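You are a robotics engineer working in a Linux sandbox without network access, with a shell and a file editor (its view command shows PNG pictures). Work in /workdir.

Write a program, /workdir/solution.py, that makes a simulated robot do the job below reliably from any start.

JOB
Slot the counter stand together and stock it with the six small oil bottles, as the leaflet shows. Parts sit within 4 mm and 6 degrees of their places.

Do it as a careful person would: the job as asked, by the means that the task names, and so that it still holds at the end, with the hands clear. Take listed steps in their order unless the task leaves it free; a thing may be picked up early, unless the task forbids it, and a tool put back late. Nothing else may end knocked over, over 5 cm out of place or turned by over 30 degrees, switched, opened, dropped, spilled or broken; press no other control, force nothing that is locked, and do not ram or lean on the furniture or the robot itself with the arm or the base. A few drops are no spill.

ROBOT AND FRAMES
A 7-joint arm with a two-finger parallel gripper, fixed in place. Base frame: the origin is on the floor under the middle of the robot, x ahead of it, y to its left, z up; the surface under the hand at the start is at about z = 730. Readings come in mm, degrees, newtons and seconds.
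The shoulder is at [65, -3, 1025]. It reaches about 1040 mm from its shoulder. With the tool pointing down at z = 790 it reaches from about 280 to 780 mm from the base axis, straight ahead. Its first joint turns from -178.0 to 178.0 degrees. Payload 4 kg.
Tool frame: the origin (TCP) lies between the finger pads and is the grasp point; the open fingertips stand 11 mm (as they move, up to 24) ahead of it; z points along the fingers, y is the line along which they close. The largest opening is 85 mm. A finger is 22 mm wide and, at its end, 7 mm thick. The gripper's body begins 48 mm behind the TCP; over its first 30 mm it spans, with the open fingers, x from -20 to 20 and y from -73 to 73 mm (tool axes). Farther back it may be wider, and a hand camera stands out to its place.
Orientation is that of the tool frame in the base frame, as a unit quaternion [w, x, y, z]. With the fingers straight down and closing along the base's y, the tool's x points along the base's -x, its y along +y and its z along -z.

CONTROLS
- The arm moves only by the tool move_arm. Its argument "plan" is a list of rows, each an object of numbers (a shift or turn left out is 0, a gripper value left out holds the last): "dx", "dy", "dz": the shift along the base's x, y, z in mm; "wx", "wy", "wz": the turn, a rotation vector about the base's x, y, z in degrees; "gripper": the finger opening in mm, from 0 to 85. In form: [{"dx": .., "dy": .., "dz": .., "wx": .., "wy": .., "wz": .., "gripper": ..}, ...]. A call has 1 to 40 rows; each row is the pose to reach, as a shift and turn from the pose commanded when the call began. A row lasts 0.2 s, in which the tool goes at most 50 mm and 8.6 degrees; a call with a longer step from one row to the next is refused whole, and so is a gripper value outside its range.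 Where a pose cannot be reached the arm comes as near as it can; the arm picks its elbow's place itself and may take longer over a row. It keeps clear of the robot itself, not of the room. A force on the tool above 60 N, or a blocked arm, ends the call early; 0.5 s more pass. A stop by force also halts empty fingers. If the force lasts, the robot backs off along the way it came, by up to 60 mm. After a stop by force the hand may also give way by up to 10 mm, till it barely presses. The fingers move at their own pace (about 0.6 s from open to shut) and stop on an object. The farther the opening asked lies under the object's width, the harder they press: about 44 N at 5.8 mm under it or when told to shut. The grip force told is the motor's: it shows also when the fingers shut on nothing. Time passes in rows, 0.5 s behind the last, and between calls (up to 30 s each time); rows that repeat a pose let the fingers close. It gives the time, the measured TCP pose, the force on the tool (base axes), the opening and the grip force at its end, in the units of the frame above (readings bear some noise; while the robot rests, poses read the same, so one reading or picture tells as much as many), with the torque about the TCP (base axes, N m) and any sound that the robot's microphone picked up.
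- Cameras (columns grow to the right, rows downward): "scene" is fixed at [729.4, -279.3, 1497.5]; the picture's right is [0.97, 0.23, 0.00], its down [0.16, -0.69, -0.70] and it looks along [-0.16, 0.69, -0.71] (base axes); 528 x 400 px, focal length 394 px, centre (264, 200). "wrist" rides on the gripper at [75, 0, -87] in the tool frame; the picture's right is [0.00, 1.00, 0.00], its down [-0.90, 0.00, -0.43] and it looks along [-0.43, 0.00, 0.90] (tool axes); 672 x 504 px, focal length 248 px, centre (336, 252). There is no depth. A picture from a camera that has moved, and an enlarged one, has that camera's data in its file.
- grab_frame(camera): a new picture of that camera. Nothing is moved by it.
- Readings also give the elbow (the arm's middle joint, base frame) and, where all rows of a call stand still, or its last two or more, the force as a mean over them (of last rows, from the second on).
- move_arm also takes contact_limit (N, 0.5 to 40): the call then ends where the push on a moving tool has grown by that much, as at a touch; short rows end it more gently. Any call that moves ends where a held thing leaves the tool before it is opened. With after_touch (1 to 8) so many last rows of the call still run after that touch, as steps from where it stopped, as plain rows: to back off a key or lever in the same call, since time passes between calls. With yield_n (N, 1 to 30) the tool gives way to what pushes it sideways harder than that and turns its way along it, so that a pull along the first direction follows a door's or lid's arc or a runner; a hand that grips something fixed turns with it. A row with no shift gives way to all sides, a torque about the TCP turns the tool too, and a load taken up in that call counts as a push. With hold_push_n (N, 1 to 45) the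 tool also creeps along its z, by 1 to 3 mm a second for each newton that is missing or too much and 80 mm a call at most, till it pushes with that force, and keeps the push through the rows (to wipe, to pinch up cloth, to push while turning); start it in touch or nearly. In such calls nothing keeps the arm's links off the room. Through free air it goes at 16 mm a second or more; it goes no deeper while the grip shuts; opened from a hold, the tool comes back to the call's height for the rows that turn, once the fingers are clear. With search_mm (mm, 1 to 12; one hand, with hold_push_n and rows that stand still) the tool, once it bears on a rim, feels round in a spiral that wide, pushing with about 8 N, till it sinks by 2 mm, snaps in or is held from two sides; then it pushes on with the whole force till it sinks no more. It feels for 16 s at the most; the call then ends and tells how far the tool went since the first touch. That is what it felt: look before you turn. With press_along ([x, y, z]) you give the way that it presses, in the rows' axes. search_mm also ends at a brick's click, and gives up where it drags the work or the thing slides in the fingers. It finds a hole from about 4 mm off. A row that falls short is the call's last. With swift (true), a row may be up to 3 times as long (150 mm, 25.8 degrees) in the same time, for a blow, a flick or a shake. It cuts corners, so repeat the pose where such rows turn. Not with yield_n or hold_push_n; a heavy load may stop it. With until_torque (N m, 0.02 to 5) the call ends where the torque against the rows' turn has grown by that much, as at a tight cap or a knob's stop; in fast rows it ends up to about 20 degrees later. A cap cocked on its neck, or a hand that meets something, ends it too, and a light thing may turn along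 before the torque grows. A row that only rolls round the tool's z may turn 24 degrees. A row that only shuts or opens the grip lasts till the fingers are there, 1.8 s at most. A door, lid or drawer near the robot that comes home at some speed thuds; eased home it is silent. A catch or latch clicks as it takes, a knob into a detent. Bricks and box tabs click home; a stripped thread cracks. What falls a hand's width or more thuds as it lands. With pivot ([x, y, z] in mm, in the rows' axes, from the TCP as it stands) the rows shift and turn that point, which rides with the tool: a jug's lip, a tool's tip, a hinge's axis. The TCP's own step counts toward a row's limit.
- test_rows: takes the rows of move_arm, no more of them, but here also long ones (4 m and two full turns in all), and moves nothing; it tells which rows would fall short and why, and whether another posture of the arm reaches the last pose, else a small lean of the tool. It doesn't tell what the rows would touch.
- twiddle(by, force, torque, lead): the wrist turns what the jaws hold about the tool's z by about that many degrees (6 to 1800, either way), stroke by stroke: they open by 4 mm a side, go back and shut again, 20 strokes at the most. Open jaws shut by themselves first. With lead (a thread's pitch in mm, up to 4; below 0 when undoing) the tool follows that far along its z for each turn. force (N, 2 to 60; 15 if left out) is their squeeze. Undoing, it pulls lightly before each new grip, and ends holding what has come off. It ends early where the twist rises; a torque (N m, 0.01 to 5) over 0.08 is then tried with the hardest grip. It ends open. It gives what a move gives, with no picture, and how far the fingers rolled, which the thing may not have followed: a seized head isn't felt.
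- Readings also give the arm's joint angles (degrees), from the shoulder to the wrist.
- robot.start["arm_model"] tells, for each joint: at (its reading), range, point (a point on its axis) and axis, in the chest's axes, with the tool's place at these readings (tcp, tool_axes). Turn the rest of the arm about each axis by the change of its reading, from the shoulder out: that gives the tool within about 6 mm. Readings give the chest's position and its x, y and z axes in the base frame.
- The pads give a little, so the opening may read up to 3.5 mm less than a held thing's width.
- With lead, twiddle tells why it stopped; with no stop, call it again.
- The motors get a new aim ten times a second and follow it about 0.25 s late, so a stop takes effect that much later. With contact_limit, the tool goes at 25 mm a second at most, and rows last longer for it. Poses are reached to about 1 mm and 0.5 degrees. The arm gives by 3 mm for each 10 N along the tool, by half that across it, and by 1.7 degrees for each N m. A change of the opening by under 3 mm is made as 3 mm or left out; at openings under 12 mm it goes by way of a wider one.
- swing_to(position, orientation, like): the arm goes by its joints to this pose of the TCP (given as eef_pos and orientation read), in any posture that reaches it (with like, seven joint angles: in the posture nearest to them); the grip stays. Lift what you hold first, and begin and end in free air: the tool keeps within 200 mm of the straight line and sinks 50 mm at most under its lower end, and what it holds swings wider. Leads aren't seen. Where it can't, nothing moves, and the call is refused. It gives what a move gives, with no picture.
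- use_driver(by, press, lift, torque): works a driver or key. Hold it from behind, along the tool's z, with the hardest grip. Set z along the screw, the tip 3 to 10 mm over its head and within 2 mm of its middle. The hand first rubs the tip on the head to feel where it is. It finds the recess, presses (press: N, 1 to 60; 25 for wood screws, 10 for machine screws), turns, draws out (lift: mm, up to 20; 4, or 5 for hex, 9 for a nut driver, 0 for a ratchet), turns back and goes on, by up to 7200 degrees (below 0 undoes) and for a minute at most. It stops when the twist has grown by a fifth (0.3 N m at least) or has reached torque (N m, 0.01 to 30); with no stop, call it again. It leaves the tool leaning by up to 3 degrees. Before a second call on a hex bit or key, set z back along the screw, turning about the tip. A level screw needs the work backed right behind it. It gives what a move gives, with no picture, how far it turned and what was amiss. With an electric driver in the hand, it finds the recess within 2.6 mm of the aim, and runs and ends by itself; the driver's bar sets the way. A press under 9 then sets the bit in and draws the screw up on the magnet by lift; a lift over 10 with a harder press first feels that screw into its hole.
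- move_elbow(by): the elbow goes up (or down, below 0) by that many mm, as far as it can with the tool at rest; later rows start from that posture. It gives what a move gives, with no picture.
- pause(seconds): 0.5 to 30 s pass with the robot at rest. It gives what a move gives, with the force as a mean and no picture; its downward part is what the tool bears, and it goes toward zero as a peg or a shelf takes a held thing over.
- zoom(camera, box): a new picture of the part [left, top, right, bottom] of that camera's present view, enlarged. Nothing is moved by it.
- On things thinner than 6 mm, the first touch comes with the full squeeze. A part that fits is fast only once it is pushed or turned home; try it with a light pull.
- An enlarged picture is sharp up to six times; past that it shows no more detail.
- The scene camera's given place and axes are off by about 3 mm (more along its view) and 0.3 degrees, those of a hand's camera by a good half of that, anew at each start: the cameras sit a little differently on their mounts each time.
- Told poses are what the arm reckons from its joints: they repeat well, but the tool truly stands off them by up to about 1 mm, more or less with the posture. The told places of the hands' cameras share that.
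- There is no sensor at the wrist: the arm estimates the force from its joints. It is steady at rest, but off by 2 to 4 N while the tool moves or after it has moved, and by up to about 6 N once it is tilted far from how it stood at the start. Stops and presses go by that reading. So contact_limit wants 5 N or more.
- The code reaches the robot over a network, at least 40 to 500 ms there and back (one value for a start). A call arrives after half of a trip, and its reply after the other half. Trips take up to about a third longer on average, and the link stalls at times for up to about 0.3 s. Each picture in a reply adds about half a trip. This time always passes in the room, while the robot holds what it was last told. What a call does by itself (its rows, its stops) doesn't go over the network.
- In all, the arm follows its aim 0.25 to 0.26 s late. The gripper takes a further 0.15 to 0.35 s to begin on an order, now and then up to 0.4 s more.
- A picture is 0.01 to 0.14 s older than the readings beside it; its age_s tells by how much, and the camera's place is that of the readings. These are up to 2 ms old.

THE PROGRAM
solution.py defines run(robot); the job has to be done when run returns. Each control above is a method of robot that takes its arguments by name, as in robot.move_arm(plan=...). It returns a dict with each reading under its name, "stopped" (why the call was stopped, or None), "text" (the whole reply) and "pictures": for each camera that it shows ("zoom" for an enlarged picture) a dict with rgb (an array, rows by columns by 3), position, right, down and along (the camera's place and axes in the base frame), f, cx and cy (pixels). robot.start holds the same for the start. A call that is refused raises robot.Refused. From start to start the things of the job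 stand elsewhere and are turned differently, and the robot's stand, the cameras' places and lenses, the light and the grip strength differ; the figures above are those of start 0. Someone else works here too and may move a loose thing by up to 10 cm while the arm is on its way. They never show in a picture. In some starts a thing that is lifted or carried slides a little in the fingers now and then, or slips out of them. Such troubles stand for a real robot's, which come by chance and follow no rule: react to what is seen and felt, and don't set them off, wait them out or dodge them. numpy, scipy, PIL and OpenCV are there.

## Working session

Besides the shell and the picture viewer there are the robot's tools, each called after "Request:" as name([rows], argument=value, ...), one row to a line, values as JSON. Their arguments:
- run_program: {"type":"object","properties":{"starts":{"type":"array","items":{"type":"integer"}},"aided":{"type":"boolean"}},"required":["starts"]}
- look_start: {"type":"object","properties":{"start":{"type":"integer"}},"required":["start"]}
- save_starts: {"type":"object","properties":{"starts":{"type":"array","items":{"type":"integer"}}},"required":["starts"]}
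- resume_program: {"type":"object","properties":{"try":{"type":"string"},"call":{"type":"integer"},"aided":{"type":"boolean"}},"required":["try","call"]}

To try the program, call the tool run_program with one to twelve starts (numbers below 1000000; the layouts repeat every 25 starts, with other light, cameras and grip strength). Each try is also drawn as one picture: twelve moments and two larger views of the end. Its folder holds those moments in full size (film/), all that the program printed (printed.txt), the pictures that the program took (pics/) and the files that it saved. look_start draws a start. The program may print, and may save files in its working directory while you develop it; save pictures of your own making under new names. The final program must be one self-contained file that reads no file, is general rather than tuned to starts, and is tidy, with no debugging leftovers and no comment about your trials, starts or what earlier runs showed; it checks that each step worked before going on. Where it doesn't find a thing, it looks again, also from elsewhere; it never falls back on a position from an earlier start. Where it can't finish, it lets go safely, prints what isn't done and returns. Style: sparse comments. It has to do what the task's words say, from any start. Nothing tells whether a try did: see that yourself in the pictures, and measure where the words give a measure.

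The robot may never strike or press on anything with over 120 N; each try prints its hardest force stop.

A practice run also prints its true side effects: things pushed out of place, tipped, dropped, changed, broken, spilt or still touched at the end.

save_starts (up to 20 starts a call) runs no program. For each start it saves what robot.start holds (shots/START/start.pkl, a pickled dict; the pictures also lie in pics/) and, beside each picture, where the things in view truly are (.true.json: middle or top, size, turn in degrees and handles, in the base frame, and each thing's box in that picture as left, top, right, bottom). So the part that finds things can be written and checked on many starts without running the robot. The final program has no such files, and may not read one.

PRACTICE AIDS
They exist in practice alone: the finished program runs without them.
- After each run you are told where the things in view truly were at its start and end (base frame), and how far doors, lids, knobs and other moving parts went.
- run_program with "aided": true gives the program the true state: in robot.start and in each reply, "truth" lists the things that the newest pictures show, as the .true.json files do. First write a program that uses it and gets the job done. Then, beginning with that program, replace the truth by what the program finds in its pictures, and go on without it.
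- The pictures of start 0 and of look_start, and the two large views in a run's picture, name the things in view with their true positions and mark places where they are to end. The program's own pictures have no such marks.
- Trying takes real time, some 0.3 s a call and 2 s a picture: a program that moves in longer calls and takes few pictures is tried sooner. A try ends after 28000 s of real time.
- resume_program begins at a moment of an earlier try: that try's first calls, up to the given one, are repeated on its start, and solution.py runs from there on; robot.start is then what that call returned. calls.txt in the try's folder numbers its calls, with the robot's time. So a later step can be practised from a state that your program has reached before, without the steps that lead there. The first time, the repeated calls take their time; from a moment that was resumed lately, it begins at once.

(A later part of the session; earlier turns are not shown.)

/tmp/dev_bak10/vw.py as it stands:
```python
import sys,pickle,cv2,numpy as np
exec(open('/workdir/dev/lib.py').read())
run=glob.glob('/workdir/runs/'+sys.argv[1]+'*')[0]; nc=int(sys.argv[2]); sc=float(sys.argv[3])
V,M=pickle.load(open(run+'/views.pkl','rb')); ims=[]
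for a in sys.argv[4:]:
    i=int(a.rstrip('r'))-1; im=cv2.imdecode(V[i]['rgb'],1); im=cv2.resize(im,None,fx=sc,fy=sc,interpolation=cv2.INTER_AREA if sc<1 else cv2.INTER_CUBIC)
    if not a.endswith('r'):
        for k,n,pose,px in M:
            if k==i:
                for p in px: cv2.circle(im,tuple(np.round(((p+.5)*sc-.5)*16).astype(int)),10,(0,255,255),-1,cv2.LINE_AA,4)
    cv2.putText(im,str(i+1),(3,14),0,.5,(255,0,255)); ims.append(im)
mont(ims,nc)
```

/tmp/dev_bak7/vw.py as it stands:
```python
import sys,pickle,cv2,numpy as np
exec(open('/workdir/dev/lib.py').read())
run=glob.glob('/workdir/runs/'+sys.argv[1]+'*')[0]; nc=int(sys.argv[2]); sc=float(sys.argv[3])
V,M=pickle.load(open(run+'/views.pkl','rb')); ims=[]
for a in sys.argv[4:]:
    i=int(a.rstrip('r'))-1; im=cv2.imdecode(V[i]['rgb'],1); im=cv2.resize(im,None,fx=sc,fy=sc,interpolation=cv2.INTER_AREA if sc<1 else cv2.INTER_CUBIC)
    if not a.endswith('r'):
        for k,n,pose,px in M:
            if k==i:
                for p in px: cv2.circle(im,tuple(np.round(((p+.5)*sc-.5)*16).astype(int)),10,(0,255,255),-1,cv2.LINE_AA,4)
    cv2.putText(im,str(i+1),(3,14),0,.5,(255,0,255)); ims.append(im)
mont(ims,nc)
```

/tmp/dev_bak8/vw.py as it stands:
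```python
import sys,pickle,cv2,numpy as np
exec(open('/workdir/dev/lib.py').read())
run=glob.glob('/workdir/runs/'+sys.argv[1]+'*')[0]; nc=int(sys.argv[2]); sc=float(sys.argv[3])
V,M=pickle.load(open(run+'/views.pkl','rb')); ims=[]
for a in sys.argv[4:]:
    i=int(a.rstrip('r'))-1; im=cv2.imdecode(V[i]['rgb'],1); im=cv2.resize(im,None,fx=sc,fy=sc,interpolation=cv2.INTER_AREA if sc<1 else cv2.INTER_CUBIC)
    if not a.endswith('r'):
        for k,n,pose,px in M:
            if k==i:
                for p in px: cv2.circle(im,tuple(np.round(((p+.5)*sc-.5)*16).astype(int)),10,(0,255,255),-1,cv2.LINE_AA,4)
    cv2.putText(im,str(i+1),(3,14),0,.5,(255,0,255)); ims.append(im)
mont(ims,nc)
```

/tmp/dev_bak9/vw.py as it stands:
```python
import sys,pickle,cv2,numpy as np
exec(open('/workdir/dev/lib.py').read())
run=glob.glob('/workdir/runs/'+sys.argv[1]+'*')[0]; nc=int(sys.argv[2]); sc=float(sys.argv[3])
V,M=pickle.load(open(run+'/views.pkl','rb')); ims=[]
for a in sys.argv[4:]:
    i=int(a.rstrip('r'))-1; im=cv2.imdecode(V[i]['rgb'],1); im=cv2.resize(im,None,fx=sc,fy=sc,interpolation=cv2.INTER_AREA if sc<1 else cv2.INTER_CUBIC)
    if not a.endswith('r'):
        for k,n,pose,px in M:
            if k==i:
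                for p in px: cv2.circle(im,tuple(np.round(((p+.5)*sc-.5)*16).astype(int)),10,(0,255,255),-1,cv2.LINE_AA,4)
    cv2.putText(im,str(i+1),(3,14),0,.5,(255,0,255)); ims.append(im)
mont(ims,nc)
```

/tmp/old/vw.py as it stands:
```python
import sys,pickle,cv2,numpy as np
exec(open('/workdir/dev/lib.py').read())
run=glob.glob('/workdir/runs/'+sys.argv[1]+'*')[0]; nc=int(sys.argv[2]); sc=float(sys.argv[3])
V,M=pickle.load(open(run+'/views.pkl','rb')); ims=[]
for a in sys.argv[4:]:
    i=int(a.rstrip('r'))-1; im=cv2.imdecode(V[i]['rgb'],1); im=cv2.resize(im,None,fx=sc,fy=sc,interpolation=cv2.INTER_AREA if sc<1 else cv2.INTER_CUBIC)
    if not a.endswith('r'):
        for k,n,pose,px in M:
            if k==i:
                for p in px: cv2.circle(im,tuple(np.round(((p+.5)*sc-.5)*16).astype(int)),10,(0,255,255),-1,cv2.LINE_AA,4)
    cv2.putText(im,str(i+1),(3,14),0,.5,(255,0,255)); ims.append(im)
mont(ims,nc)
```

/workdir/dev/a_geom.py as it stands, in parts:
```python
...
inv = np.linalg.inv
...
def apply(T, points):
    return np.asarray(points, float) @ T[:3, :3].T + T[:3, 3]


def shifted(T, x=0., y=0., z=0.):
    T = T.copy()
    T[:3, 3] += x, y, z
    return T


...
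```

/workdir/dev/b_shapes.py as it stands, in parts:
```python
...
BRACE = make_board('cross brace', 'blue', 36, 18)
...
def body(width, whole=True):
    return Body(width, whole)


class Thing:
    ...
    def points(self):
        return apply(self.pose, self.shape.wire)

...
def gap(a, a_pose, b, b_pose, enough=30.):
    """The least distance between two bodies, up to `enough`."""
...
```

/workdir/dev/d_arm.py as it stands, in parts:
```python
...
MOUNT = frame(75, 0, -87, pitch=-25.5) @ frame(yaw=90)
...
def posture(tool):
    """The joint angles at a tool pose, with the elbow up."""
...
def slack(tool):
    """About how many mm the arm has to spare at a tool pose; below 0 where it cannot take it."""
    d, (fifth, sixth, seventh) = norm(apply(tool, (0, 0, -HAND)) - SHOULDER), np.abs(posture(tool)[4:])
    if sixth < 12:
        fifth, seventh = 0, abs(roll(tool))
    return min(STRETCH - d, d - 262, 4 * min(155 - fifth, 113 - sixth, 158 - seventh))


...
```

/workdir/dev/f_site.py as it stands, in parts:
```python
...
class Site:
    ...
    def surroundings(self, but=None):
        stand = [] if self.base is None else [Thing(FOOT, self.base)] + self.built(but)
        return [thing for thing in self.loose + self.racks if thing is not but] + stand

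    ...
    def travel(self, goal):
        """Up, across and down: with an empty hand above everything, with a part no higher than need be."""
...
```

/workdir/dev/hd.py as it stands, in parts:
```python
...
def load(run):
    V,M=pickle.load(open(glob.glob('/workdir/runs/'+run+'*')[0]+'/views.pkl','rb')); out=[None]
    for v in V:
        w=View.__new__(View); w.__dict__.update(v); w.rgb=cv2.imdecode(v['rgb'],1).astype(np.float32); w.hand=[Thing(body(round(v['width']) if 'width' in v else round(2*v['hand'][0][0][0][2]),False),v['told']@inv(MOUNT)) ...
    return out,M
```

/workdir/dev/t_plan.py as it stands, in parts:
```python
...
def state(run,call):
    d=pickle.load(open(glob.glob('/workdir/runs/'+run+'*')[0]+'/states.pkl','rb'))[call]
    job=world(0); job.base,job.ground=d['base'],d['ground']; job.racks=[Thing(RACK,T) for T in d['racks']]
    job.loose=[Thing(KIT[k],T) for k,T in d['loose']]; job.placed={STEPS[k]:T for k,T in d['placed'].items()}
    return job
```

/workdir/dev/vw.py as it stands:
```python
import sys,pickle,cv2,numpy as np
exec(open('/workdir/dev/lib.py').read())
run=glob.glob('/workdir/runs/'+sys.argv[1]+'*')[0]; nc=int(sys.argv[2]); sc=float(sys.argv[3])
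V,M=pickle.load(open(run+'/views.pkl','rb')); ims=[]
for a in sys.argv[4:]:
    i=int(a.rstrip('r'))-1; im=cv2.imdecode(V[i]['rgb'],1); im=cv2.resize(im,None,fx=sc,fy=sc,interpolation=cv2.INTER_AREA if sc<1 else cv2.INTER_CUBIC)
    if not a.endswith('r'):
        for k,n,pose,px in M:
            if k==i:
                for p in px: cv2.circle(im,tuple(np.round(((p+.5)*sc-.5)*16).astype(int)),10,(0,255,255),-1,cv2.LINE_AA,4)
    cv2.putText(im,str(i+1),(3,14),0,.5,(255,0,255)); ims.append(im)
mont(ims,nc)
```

```bash
cd /workdir; grep -v ' miss ' runs/045_start39/log.txt | sed 's/  */ /g' | awk -F'[][|]' '$2>=36' | grep -E 'stage|TROUBLE|pick|examined|LIES|set down|AMISS|X adv|width|dragged' | python3 -c "
import sys,re
for l in sys.stdin:
    l=re.sub(r'examined ([a-z ]+) \[(.*?)\]',lambda m:'EX '+m[1]+' '+str(max(map(float,m[2].split()))),l.strip())
    print(re.sub(r'(\d{2,})\.\d+',r'\1',l)[:150])" | head -60
```

```text
[38|163] width 6.1 [-1.2 -0.6 0.1] 36
[38|165] TROUBLE a part slipped out of the fingers ('cross brace', array([489, 428, 984]))
[38|168] X LIES cross brace [463, 452, 756] 34 90 in stand [-179. 31. 26.]
[51|210] EX cross brace 1.76 [461 451 756] [0. 1. 0.] err [-1.9 -0.7 -0.2] tilt 90
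[54|219] X advance 2 cross brace 2
[54|219] stage end cross brace 2
[54|222] pick cross brace [-56 -22 18. ] lean 30 [ 56. 42. 0. 115. 118. 12. -138.]
[57|233] width 36 [-0.3 -3. 0.5] 37
[59|241] set down 0 [-0.61 0.57 -0.35] [-2.5 0.2 0. ]
[63|260] EX cross brace 1.54 [487 402 848] [-0.93 -0.37 0. ] err [ 0.1 0.7 -1.4] tilt 90
[63|260] X advance 2 cross brace 3
[63|260] stage aside cross brace 3
[63|263] pick cross brace [-29. 0. 37] lean 75 firm [ 19. 55. 0. 129. -134. 78. -20.]
[66|276] width 6.1 [-1.2 -0.7 -2. ] 36
[68|285] set down 0 [ 0.74 0.49 13] [-1.2 0. 0.8]
[68|288] set down 1 [-0.07 0.3 12] [-3.4 0.5 1.1]
[68|291] set down -1 [ 0.05 0.58 13] [-2. -0.6 0.6]
[68|294] set down 2 [ 0.21 -0.69 12] [-2.5 -0.6 -0.2]
[68|297] set down -2 [ 0.07 1.07 12] [-2. -1. -0.3]
[68|300] set down 3.5 [-0.31 -0.87 12] [-1. -1.7 1. ]
[68|303] set down -3.5 [ 0.09 1.05 13] [-1.2 0.1 1.7]
[68|304] TROUBLE the cross brace could not be set down ('cross brace', array([696, 366, 765]))
[70|314] set down 0 [ 0.86 -0.67 2.08] [-1.4 -1.5 -2.1]
[70|318] X LIES side panel [805, 228, 797] -67 84 in stand [222. 111. 67.]
[70|318] X LIES cross brace [491, 403, 848] 157 87 in stand [-124. 15. 118.]
[70|318] X LIES sign board [720, 155, 779] 50 13 in stand [213. -0. 49.]
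[83|360] EX cross brace 1.5 [489 402 848 ] [-0.92 -0.38 0.05] err [ 0.2 1. -1.6] tilt 87
[87|372] EX sign board 0.61 [718 152 771] [-0.02 0.04 1. ] err [2.7 1. 7.8] tilt 13
[91|384] EX sign board -0.0 [1084 68 950] [ 0.02 0.95 -0.31] err [ 360 -141 142] tilt 13
[95|396] EX sign board 0.11 [765 98 807] [-0.03 -0.98 -0.2 ] err [57 16 49] tilt 13
[99|408] EX sign board 0.24 [169 226 799] [-0.36 -0.7 -0.62] err [-172 -277 448] tilt 13
[103|420] EX green rail 1.56 [744 124 756] [-0. -0.01 1. ] err [ 1.8 -0.4 -0.6] tilt 0
[106|429] AMISS side panel True [-0.38 -0.13 -0.1 -0.13 0.29 0.28]
[119|471] EX side panel 1.85 [803 227 797] [-0.38 0.92 0.1 ] err [ 0.5 -0.3 1.9] tilt 84
[123|483] EX cross brace 1.52 [489 402 848] [-0.92 -0.38 0.05] err [-0. 1. -1.5] tilt 87
[127|495] EX sign board 0.9 [718 154 778 ] [ 0.19 -0.13 0.97] err [-1.2 1. 0.6] tilt 13
[131|507] EX green rail 1.77 [744 124 756] [-0. -0.01 1. ] err [ 1.8 -0.5 -0.4] tilt 0
[134|516] X advance 1 side panel 2
[134|516] stage drag side panel [-143 -22 0. ] 12 lean 20
[134|526] dragged [-143 -22 0.18] [-2.1 0. -0.8]
[138|543] EX side panel 1.7 [792 225 799] [-0.36 0.92 0.15] err [ 0.7 -0.1 0.8] tilt 82
[138|543] X advance 1 side panel 3
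[138|543] stage drag side panel [-142 -26 0. ] 12 lean 20
[138|553] dragged [-142 -26 -0.23] [-1.6 -1.3 -0.4]
[142|570] EX side panel 1.66 [722 192 759] [-0.02 1. 0.04] err [0.9 0.2 0.6] tilt 88
[142|570] X advance 1 side panel 4
[142|570] stage drag side panel [-140 37 0. ] 12 lean 20
[142|580] dragged [-139 37 -1.97] [-0.9 -1.5 0.4]
[146|597] EX side panel 1.8 [669 206 754] [-0. 1. 0.] err [ 0.9 -0.7 0.8] tilt 90
[146|597] X advance 1 side panel 5
[146|597] stage drag side panel [-144 -10 0. ] 12 lean 20
[146|607] dragged [-143 -10 -2.12] [-1.2 -1. -1. ]
[150|624] EX side panel 1.67 [654 209 754] [-0. 1. -0.] err [ 1.4 -0.5 1.3] tilt 90
[150|624] X advance 1 side panel 6
[150|624] stage drag side panel [-143 -22 0. ] 12 lean 20
[150|634] dragged [-142 -21 -2.19] [-1.3 -1.5 -0.6]
[154|651] EX side panel 1.66 [654 209 754] [-0. 1. -0.] err [ 1.6 -0.5 1.4] tilt 90
[154|651] X advance 1 side panel 7
[154|651] stage drag side panel [-103 -16 0. ] 12 lean 20
[154|660] dragged [-102 -15 -1.59] [-0.4 -1.2 -1. ]
```

```bash
cd /workdir; grep -v ' miss ' runs/045_start58/log.txt | sed 's/  */ /g' | awk -F'[][|]' '$2>=86' | grep -E 'stage|TROUBLE|pick|examined|LIES|set down|AMISS|width|dragged| sight|found shelf' | python3 -c "
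import sys,re
for l in sys.stdin:
    l=re.sub(r'examined ([a-z ]+) \[(.*?)\]',lambda m:'EX '+m[1]+' '+str(max(map(float,m[2].split()))),l.strip())
    print(re.sub(r'(\d{2,})\.\d+',r'\1',l)[:150])" | head -70
```

```text
[86|400] sight [-0.61 1.1 0. 0. 0. -0.1 ] 0.99 err [-0.2 1.7 0. ] tilt 0
[88|405] sight [-0.14 -0.22 0. 0. 0. 0. ] 0.87 err [-0.1 1.9 0. ] tilt 0
[88|406] width 54 [ 0.5 -1.1 -0.2] 22
[88|409] TROUBLE dropped ('shelf', array([537, 40, 833 ]))
[97|442] found shelf 1.55 [495 -3.81 730. ] 121
[100|451] stage seat shelf 2
[100|454] pick shelf [ 0. 0. 23] lean 6 firm [ 3. 41. 0. 112. 13. 24. -74.]
[101|459] sight [8.11 0.98 0. 0. 0. 0.08] 0.73
[103|464] sight [-0.04 0.1 0. 0. 0. -0.07] 0.49
[103|466] TROUBLE the shelf was not gripped None
[112|496] found shelf 1.54 [495 -3.47 730. ] -59
[119|521] EX shelf 1.56 [496 -6.37 735] [ 0. -0.01 1. ]
[119|521] stage seat shelf 4
[119|524] pick shelf [ 0. 0. 22] lean 0 firm [ -1. 42. 0. 108. 0. 29. -58.]
[120|529] sight [ 5.22 0.77 -0. 0. -0. -0.05] 0.74
[122|534] sight [-1.24 -0.09 -0. 0. -0. 0. ] 0.46
[122|536] TROUBLE the shelf was not gripped None
[131|566] found shelf 1.56 [495 -3.72 730. ] 121
[138|591] EX shelf 1.56 [496 -4.94 736] [-0. 0.01 1. ]
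[138|591] stage seat shelf 6
[138|594] pick shelf [ 0. 0. 23] lean 6 firm [ 3. 41. 0. 112. 13. 25. -73.]
[139|599] sight [-1.76 0.64 0. -0. 0. -0.06] 0.64
[141|604] sight [-0.88 -0.09 0. -0. -0. -0.01] 0.68
[141|605] width 54 [-1.1 -2. -1. ] 22
[141|606] TROUBLE a part slipped out of the fingers ('shelf', array([494, -2.7 , 757 ]))
[141|609] X LIES bottle shelf [497, -4.0, 736] -59 180 in stand [ 98. -231. 6.]
[150|639] found shelf 1.55 [494 -4.24 730. ] 121 err [-1.2 -2.5 0. ] tilt 180
[153|648] stage seat shelf 7
[153|651] pick shelf [ 0. 0. 23] lean 6 firm [ 3. 41. 0. 112. 13. 24. -74.]
[154|656] sight [7.8 0.83 0. 0. 0. 0.06] 0.74 err [-6.6 1.6 0. ] tilt 180
[156|661] sight [-0.49 -0.03 0. 0. 0. 0.04] 0.48 err [-6.1 1.7 0. ] tilt 180
[156|663] TROUBLE the shelf was not gripped None
[165|693] found shelf 1.56 [494 -4. 730. ] 121 err [-1.4 -2.3 0. ] tilt 180
[172|718] EX shelf 1.59 [495 -5.33 735] [-0. 0. 1.] err [ 0.3 -2.1 0.1] tilt 180
[172|718] stage seat shelf 9
[172|721] pick shelf [ 0. 0. 23] lean 6 firm [ -4. 44. 0. 105. -9. 35. -48.]
[173|726] sight [ 7.94 0.52 -0. -0. 0. -0.02] 0.74 err [-8.3 1.5 -0. ] tilt 180
[175|731] sight [ 0.78 -0.06 -0. -0. 0. -0.08] 0.43 err [-9. 1.6 -0. ] tilt 180
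[175|733] TROUBLE the shelf was not gripped None
```

```bash
cd /workdir; grep -E '^\[(66|68)\|' runs/045_start39/log.txt | sed 's/  */ /g' | cut -c1-215 | sed -n '1,16p;30,44p'; python dev/vw.py 045_start39 3 .62 65r 67r 68r 69r 70r 71r
```

```text
[66|274] sight [-0.07 -1.92 -0. -0. -0. -0.25] 0.93 err [ 0.4 -0. -0.5] tilt 90
[66|275] miss [-0.02 -0.24 0.06] [ 0.03 -0.08 0.15] F [-1.3 -0.8 -2.5] [0.94, 0.17, -0.39] j [16.9, 54.8, -4.0, 129.5, -136.0, 75.8, -17.2] 
[66|276] fingers 0 6.1 
[66|276] width 6.1 [-1.2 -0.7 -2. ] 36.9
[66|277] miss [ 0.45 -0.54 0.39] [ 0.08 -0.04 0.07] F [-1.2 0.1 -2.5] [0.78, 0.41, -0.45] j [15.7, 50.8, -3.9, 129.1, -134.1, 72.9, -20.6] 
[66|277] arc -44 [ 39. 71. 0. 31. 16. 75. -80.]
[66|278] miss [ 0.01 -0.05 0.62] [0.39 0.23 0.01] F [-1.5 0.3 -2.1] [0.12, 0.11, -0.39] j [17.9, 60.7, 4.7, 27.4, -51.2, 115.4, -80.9] 
[66|279] miss [0.38 0.38 0.04] [0.11 0.05 0.14] F [-2.7 0.4 -1.3] [-0.06, -0.42, 0.16] j [43.9, 68.7, 30.9, 23.5, -13.7, 85.5, -70.3] 
[66|280] miss [-0.22 -0.02 -0.48] [0.11 0.05 0.14] F [-2.6 1.3 1. ] [-0.18, -0.41, -0.06] j [45.5, 71.4, 30.1, 31.9, -13.6, 75.2, -70.8] 
[68|283] in hand [-0. -0.04 3.64 -0. 0. -0.13] 0.93 err [ 1.6 0.3 -1.7] tilt 3
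[68|284] miss [-0.16 0.39 1.55] [-0.16 -0.34 0.12] F [ 0.4 -0.6 2.5] [0.14, -0.16, 0.23] j [46.0, 72.7, 30.1, 33.6, -13.5, 72.3, -71.3] 
[68|285] miss [ 0.74 0.49 23.35] [-0.09 -0.11 0.26] F [-1.2 0. 0.8] [-0.12, -0.41, 0.17] j [45.8, 73.0, 29.9, 33.3, -13.6, 72.2, -71.2] stopped in row 8: the force on the tool changed by as much as was asked; the co
[68|285] set down 0 [ 0.74 0.49 13.35] [-1.2 0. 0.8]
[68|286] miss [-0.8 -0.9 -0.3] [ 0.24 0.26 -0.25] F [-1.6 -0.2 -1.2] [0.07, -0.24, 0.07] j [45.6, 72.6, 29.7, 33.3, -13.6, 72.7, -71.1] 
[68|287] miss [-0.77 -0.4 -0.75] [0.15 0.15 0. ] F [-1.9 -0.7 -0.5] [0.11, -0.18, 0.18] j [45.7, 72.9, 29.8, 33.2, -13.6, 72.5, -71.2] 
[68|288] miss [-0.07 0.3 22.95] [0.1 0.05 0.12] F [-3.4 0.5 1.1] [0.15, -0.38, 0.17] j [45.7, 73.1, 29.7, 33.1, -13.6, 72.3, -71.3] stopped in row 7: the force on the tool changed by as much as was asked; the comman
[68|298] miss [-0.6 -0.7 0.2] [-0.11 0.04 -0.01] F [-2.6 -0.8 -0.9] [0.06, -0.41, -0.01] j [45.8, 72.1, 29.3, 34.5, -13.1, 72.0, -70.9] 
[68|299] miss [-0.31 -1.17 0.35] [-0.52 -0.11 -0.19] F [-3. -1. 0.1] [0.26, -0.47, 0.11] j [45.4, 73.8, 29.7, 30.7, -13.0, 74.3, -72.1] 
[68|300] miss [-0.31 -0.87 22.65] [-0.37 -0.05 -0.29] F [-1. -1.7 1. ] [0.15, -0.19, 0.14] j [45.4, 74.0, 29.5, 30.9, -13.0, 73.8, -72.1] stopped in row 7: the force on the tool changed by as much as was asked; the 
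[68|300] set down 3.5 [-0.31 -0.87 12.65] [-1. -1.7 1. ]
[68|301] miss [-0.5 0.2 0.5] [-0.16 -0.06 0.1 ] F [-2.3 -1. -0.9] [0.18, -0.52, 0.18] j [45.5, 73.6, 29.6, 31.0, -12.9, 74.2, -72.1] 
[68|302] miss [-0.61 -0.65 0.35] [-0.07 -0.13 0.01] F [-1.4 -0.1 0.4] [0.14, -0.37, 0.24] j [46.1, 71.8, 29.3, 35.7, -12.8, 71.1, -71.2] 
[68|303] miss [ 0.09 1.05 23.45] [-0.25 -0.31 0. ] F [-1.2 0.1 1.7] [0.28, -0.37, 0.08] j [46.1, 72.4, 29.4, 35.0, -12.8, 71.2, -71.5] stopped in row 7: the force on the tool changed by as much as was asked; the com
[68|303] set down -3.5 [ 0.09 1.05 13.45] [-1.2 0.1 1.7]
[68|304] miss [-0.4 -1.9 -1. ] [ 0.25 0.27 -0.22] F [-3.1 -0.1 -0.2] [-0.12, -0.52, -0.06] j [46.0, 71.8, 29.2, 35.4, -12.8, 71.4, -71.3] 
[68|304] TROUBLE the cross brace could not be set down ('cross brace', array([696.18, 366.04, 765.46]))
[68|306] miss [-0.64 -1.31 0.15] [ 0.2 0.24 -0.08] F [-1.7 -1.1 -0.2] [0.26, -0.35, 0.08] j [45.7, 69.9, 29.3, 33.7, -12.4, 74.7, -70.9] 
[68|306] arc -41 [ 20. 48. 0. 130. -136. 74. -24.]
[68|307] miss [-0.31 -1.6 -0.29] [ 0.15 0. -0.3 ] F [-1. -0.5 -3.1] [0.49, 0.45, -0.11] j [12.7, 67.1, -2.4, 24.9, -59.6, 110.4, -89.5] 
[68|308] miss [ 0.15 -1.04 -0.48] [ 0.31 -0.19 -0.16] F [-1.8 -0.3 -2.4] [0.72, 0.11, -0.45] j [14.0, 44.8, -8.5, 130.4, -135.5, 67.7, -21.9] 
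[68|309] miss [-0.25 -1.04 0.01] [ 0.31 -0.19 -0.16] F [-1.5 -1.2 -1.9] [0.75, 0.45, -0.3] j [14.3, 49.1, -7.9, 130.2, -136.1, 70.7, -18.8] 
```

View /tmp/m.png

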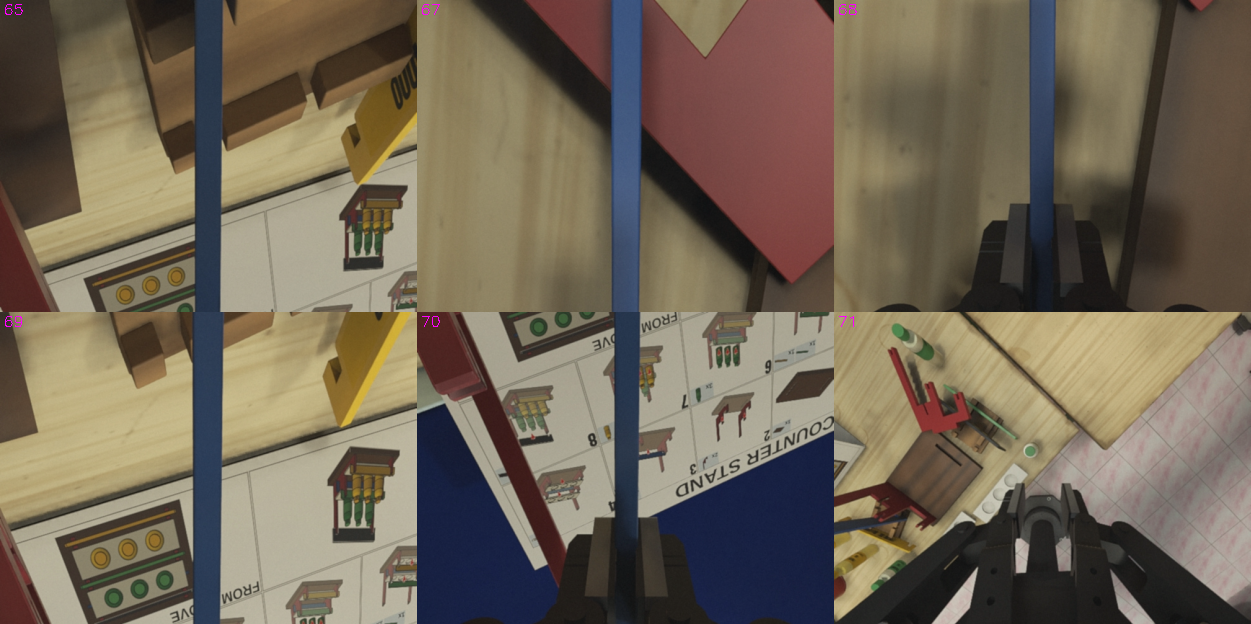

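```bash
cd /workdir; cat > dev/t_travel.py <<'EOF'
import sys
__name__='x'
exec(open('/workdir/dev/t_plan.py').read())
class Fake(Arm):
    def __init__(self,T,w): self.aim=self.pose=T; self.width=w; self.rows=[]
    def follow(self,poses,**k): self.rows+=poses; self.aim=self.pose=poses[-1] if poses else self.aim
def carry(job,start,goal,w):
    job.arm=Fake(start,w); job.travel(goal); return job.arm.rows
def least(job,rows,w):
    out=[]
    for T in rows:
        out.append(min((round(gap(*m,t.shape,t.pose,40)),n,t.shape.name) for t in job.surroundings() for n,m in (('load',(job.load.shape,T@job.load.pose)),('hand',(body(w),T)))))
    return out
if len(sys.argv)>1:
    job=state('045_start39',260); V,M=pickle.load(open('/workdir/runs/045_start39/views.pkl','rb'))
    job.loose=[t for t in job.loose if t.shape is not BRACE]; job.load=Thing(BRACE,V[66]['grip'])
    a=shifted(V[65]['told']@inv(MOUNT),z=24); b=V[66]['told']@inv(MOUNT)
    rows=carry(job,a,b,6)
    for T,l in list(zip(rows,least(job,rows,6)))[::3]: print(T[:3,3].round(),round(slack(T)),posture(T).round(),apply(T,job.load.points())[:,2].min().round(),l)
EOF
python dev/t_travel.py 1
```

```text
[487. 379. 918.] 58 [  20.   47.    0.  131. -135.   74.  -24.] 785.0 (31, 'load', 'rack')
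[493. 379. 944.] 79 [  17.   44.    0.  127. -125.   72.  -30.] 811.0 (34, 'load', 'side panel')
[501. 380. 953.] 117 [  13.   46.    0.  120. -113.   73.  -35.] 820.0 (32, 'load', 'side panel')
[510. 380. 958.] 154 [  11.   48.    0.  112. -103.   74.  -41.] 824.0 (29, 'load', 'side panel')
[518. 380. 960.] 144 [  9.  50.   0. 103. -94.  77. -47.] 826.0 (24, 'load', 'side panel')
[527. 381. 992.] 129 [  9.  50.   0.  94. -86.  81. -56.] 857.0 (24, 'load', 'side panel')
[ 535.  381. 1010.] 111 [  9.  51.   0.  83. -79.  85. -63.] 874.0 (26, 'load', 'side panel')
[ 543.  382. 1011.] 92 [  9.  54.   0.  73. -73.  90. -68.] 874.0 (24, 'load', 'side panel')
[ 552.  382. 1015.] 70 [ 10.  58.   0.  61. -69.  95. -73.] 876.0 (23, 'load', 'side panel')
[ 560.  382. 1025.] 45 [ 11.  61.   0.  47. -65. 102. -79.] 884.0 (22, 'load', 'side panel')
[ 569.  383. 1036.] 14 [ 13.  66.   0.  30. -63. 109. -87.] 893.0 (23, 'load', 'side panel')
[ 562.  379. 1045.] -2 [ 14.  67.   0.  23. -60. 114. -89.] 900.0 (34, 'load', 'side panel')
[ 544.  372. 1045.] -4 [ 16.  64.   0.  26. -54. 114. -85.] 900.0 (40, 'hand', 'foot')
[ 531.  364. 1045.] -5 [ 17.  61.   0.  28. -47. 114. -81.] 901.0 (40, 'hand', 'foot')
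[ 523.  356. 1045.] -5 [ 19.  58.   0.  29. -41. 114. -79.] 904.0 (40, 'hand', 'foot')
[ 520.  349. 1045.] -4 [ 21.  56.   0.  30. -35. 114. -76.] 909.0 (40, 'hand', 'foot')
[ 509.  337. 1076.] -5 [ 23.  50.   0.  31. -29. 114. -75.] 946.0 (40, 'hand', 'foot')
[ 509.  329. 1086.] -4 [ 25.  48.   0.  31. -22. 114. -73.] 966.0 (40, 'hand', 'foot')
[ 523.  326. 1080.] 0 [ 28.  48.   0.  29. -15. 113. -72.] 970.0 (40, 'hand', 'foot')
[ 549.  331. 1054.] 2 [ 30.  52.   0.  24.  -8. 112. -71.] 957.0 (40, 'hand', 'foot')
[596. 351. 981.] -2 [ 32.  61.   0.  18.  -2. 108. -70.] 898.0 (3, 'load', 'side panel')
[626. 363. 953.] -2 [ 35.  63.   0.  18.   5. 101. -71.] 886.0 (-3, 'load', 'side panel')
[665. 384. 879.] -2 [ 37.  70.   0.  18.  11.  91. -74.] 829.0 (25, 'hand', 'side panel')
[676. 388. 877.] 4 [ 39.  68.   0.  23.  15.  85. -77.] 839.0 (25, 'hand', 'side panel')
[676. 388. 833.] 12 [ 39.  69.   0.  29.  16.  79. -79.] 795.0 (21, 'hand', 'side panel')
```

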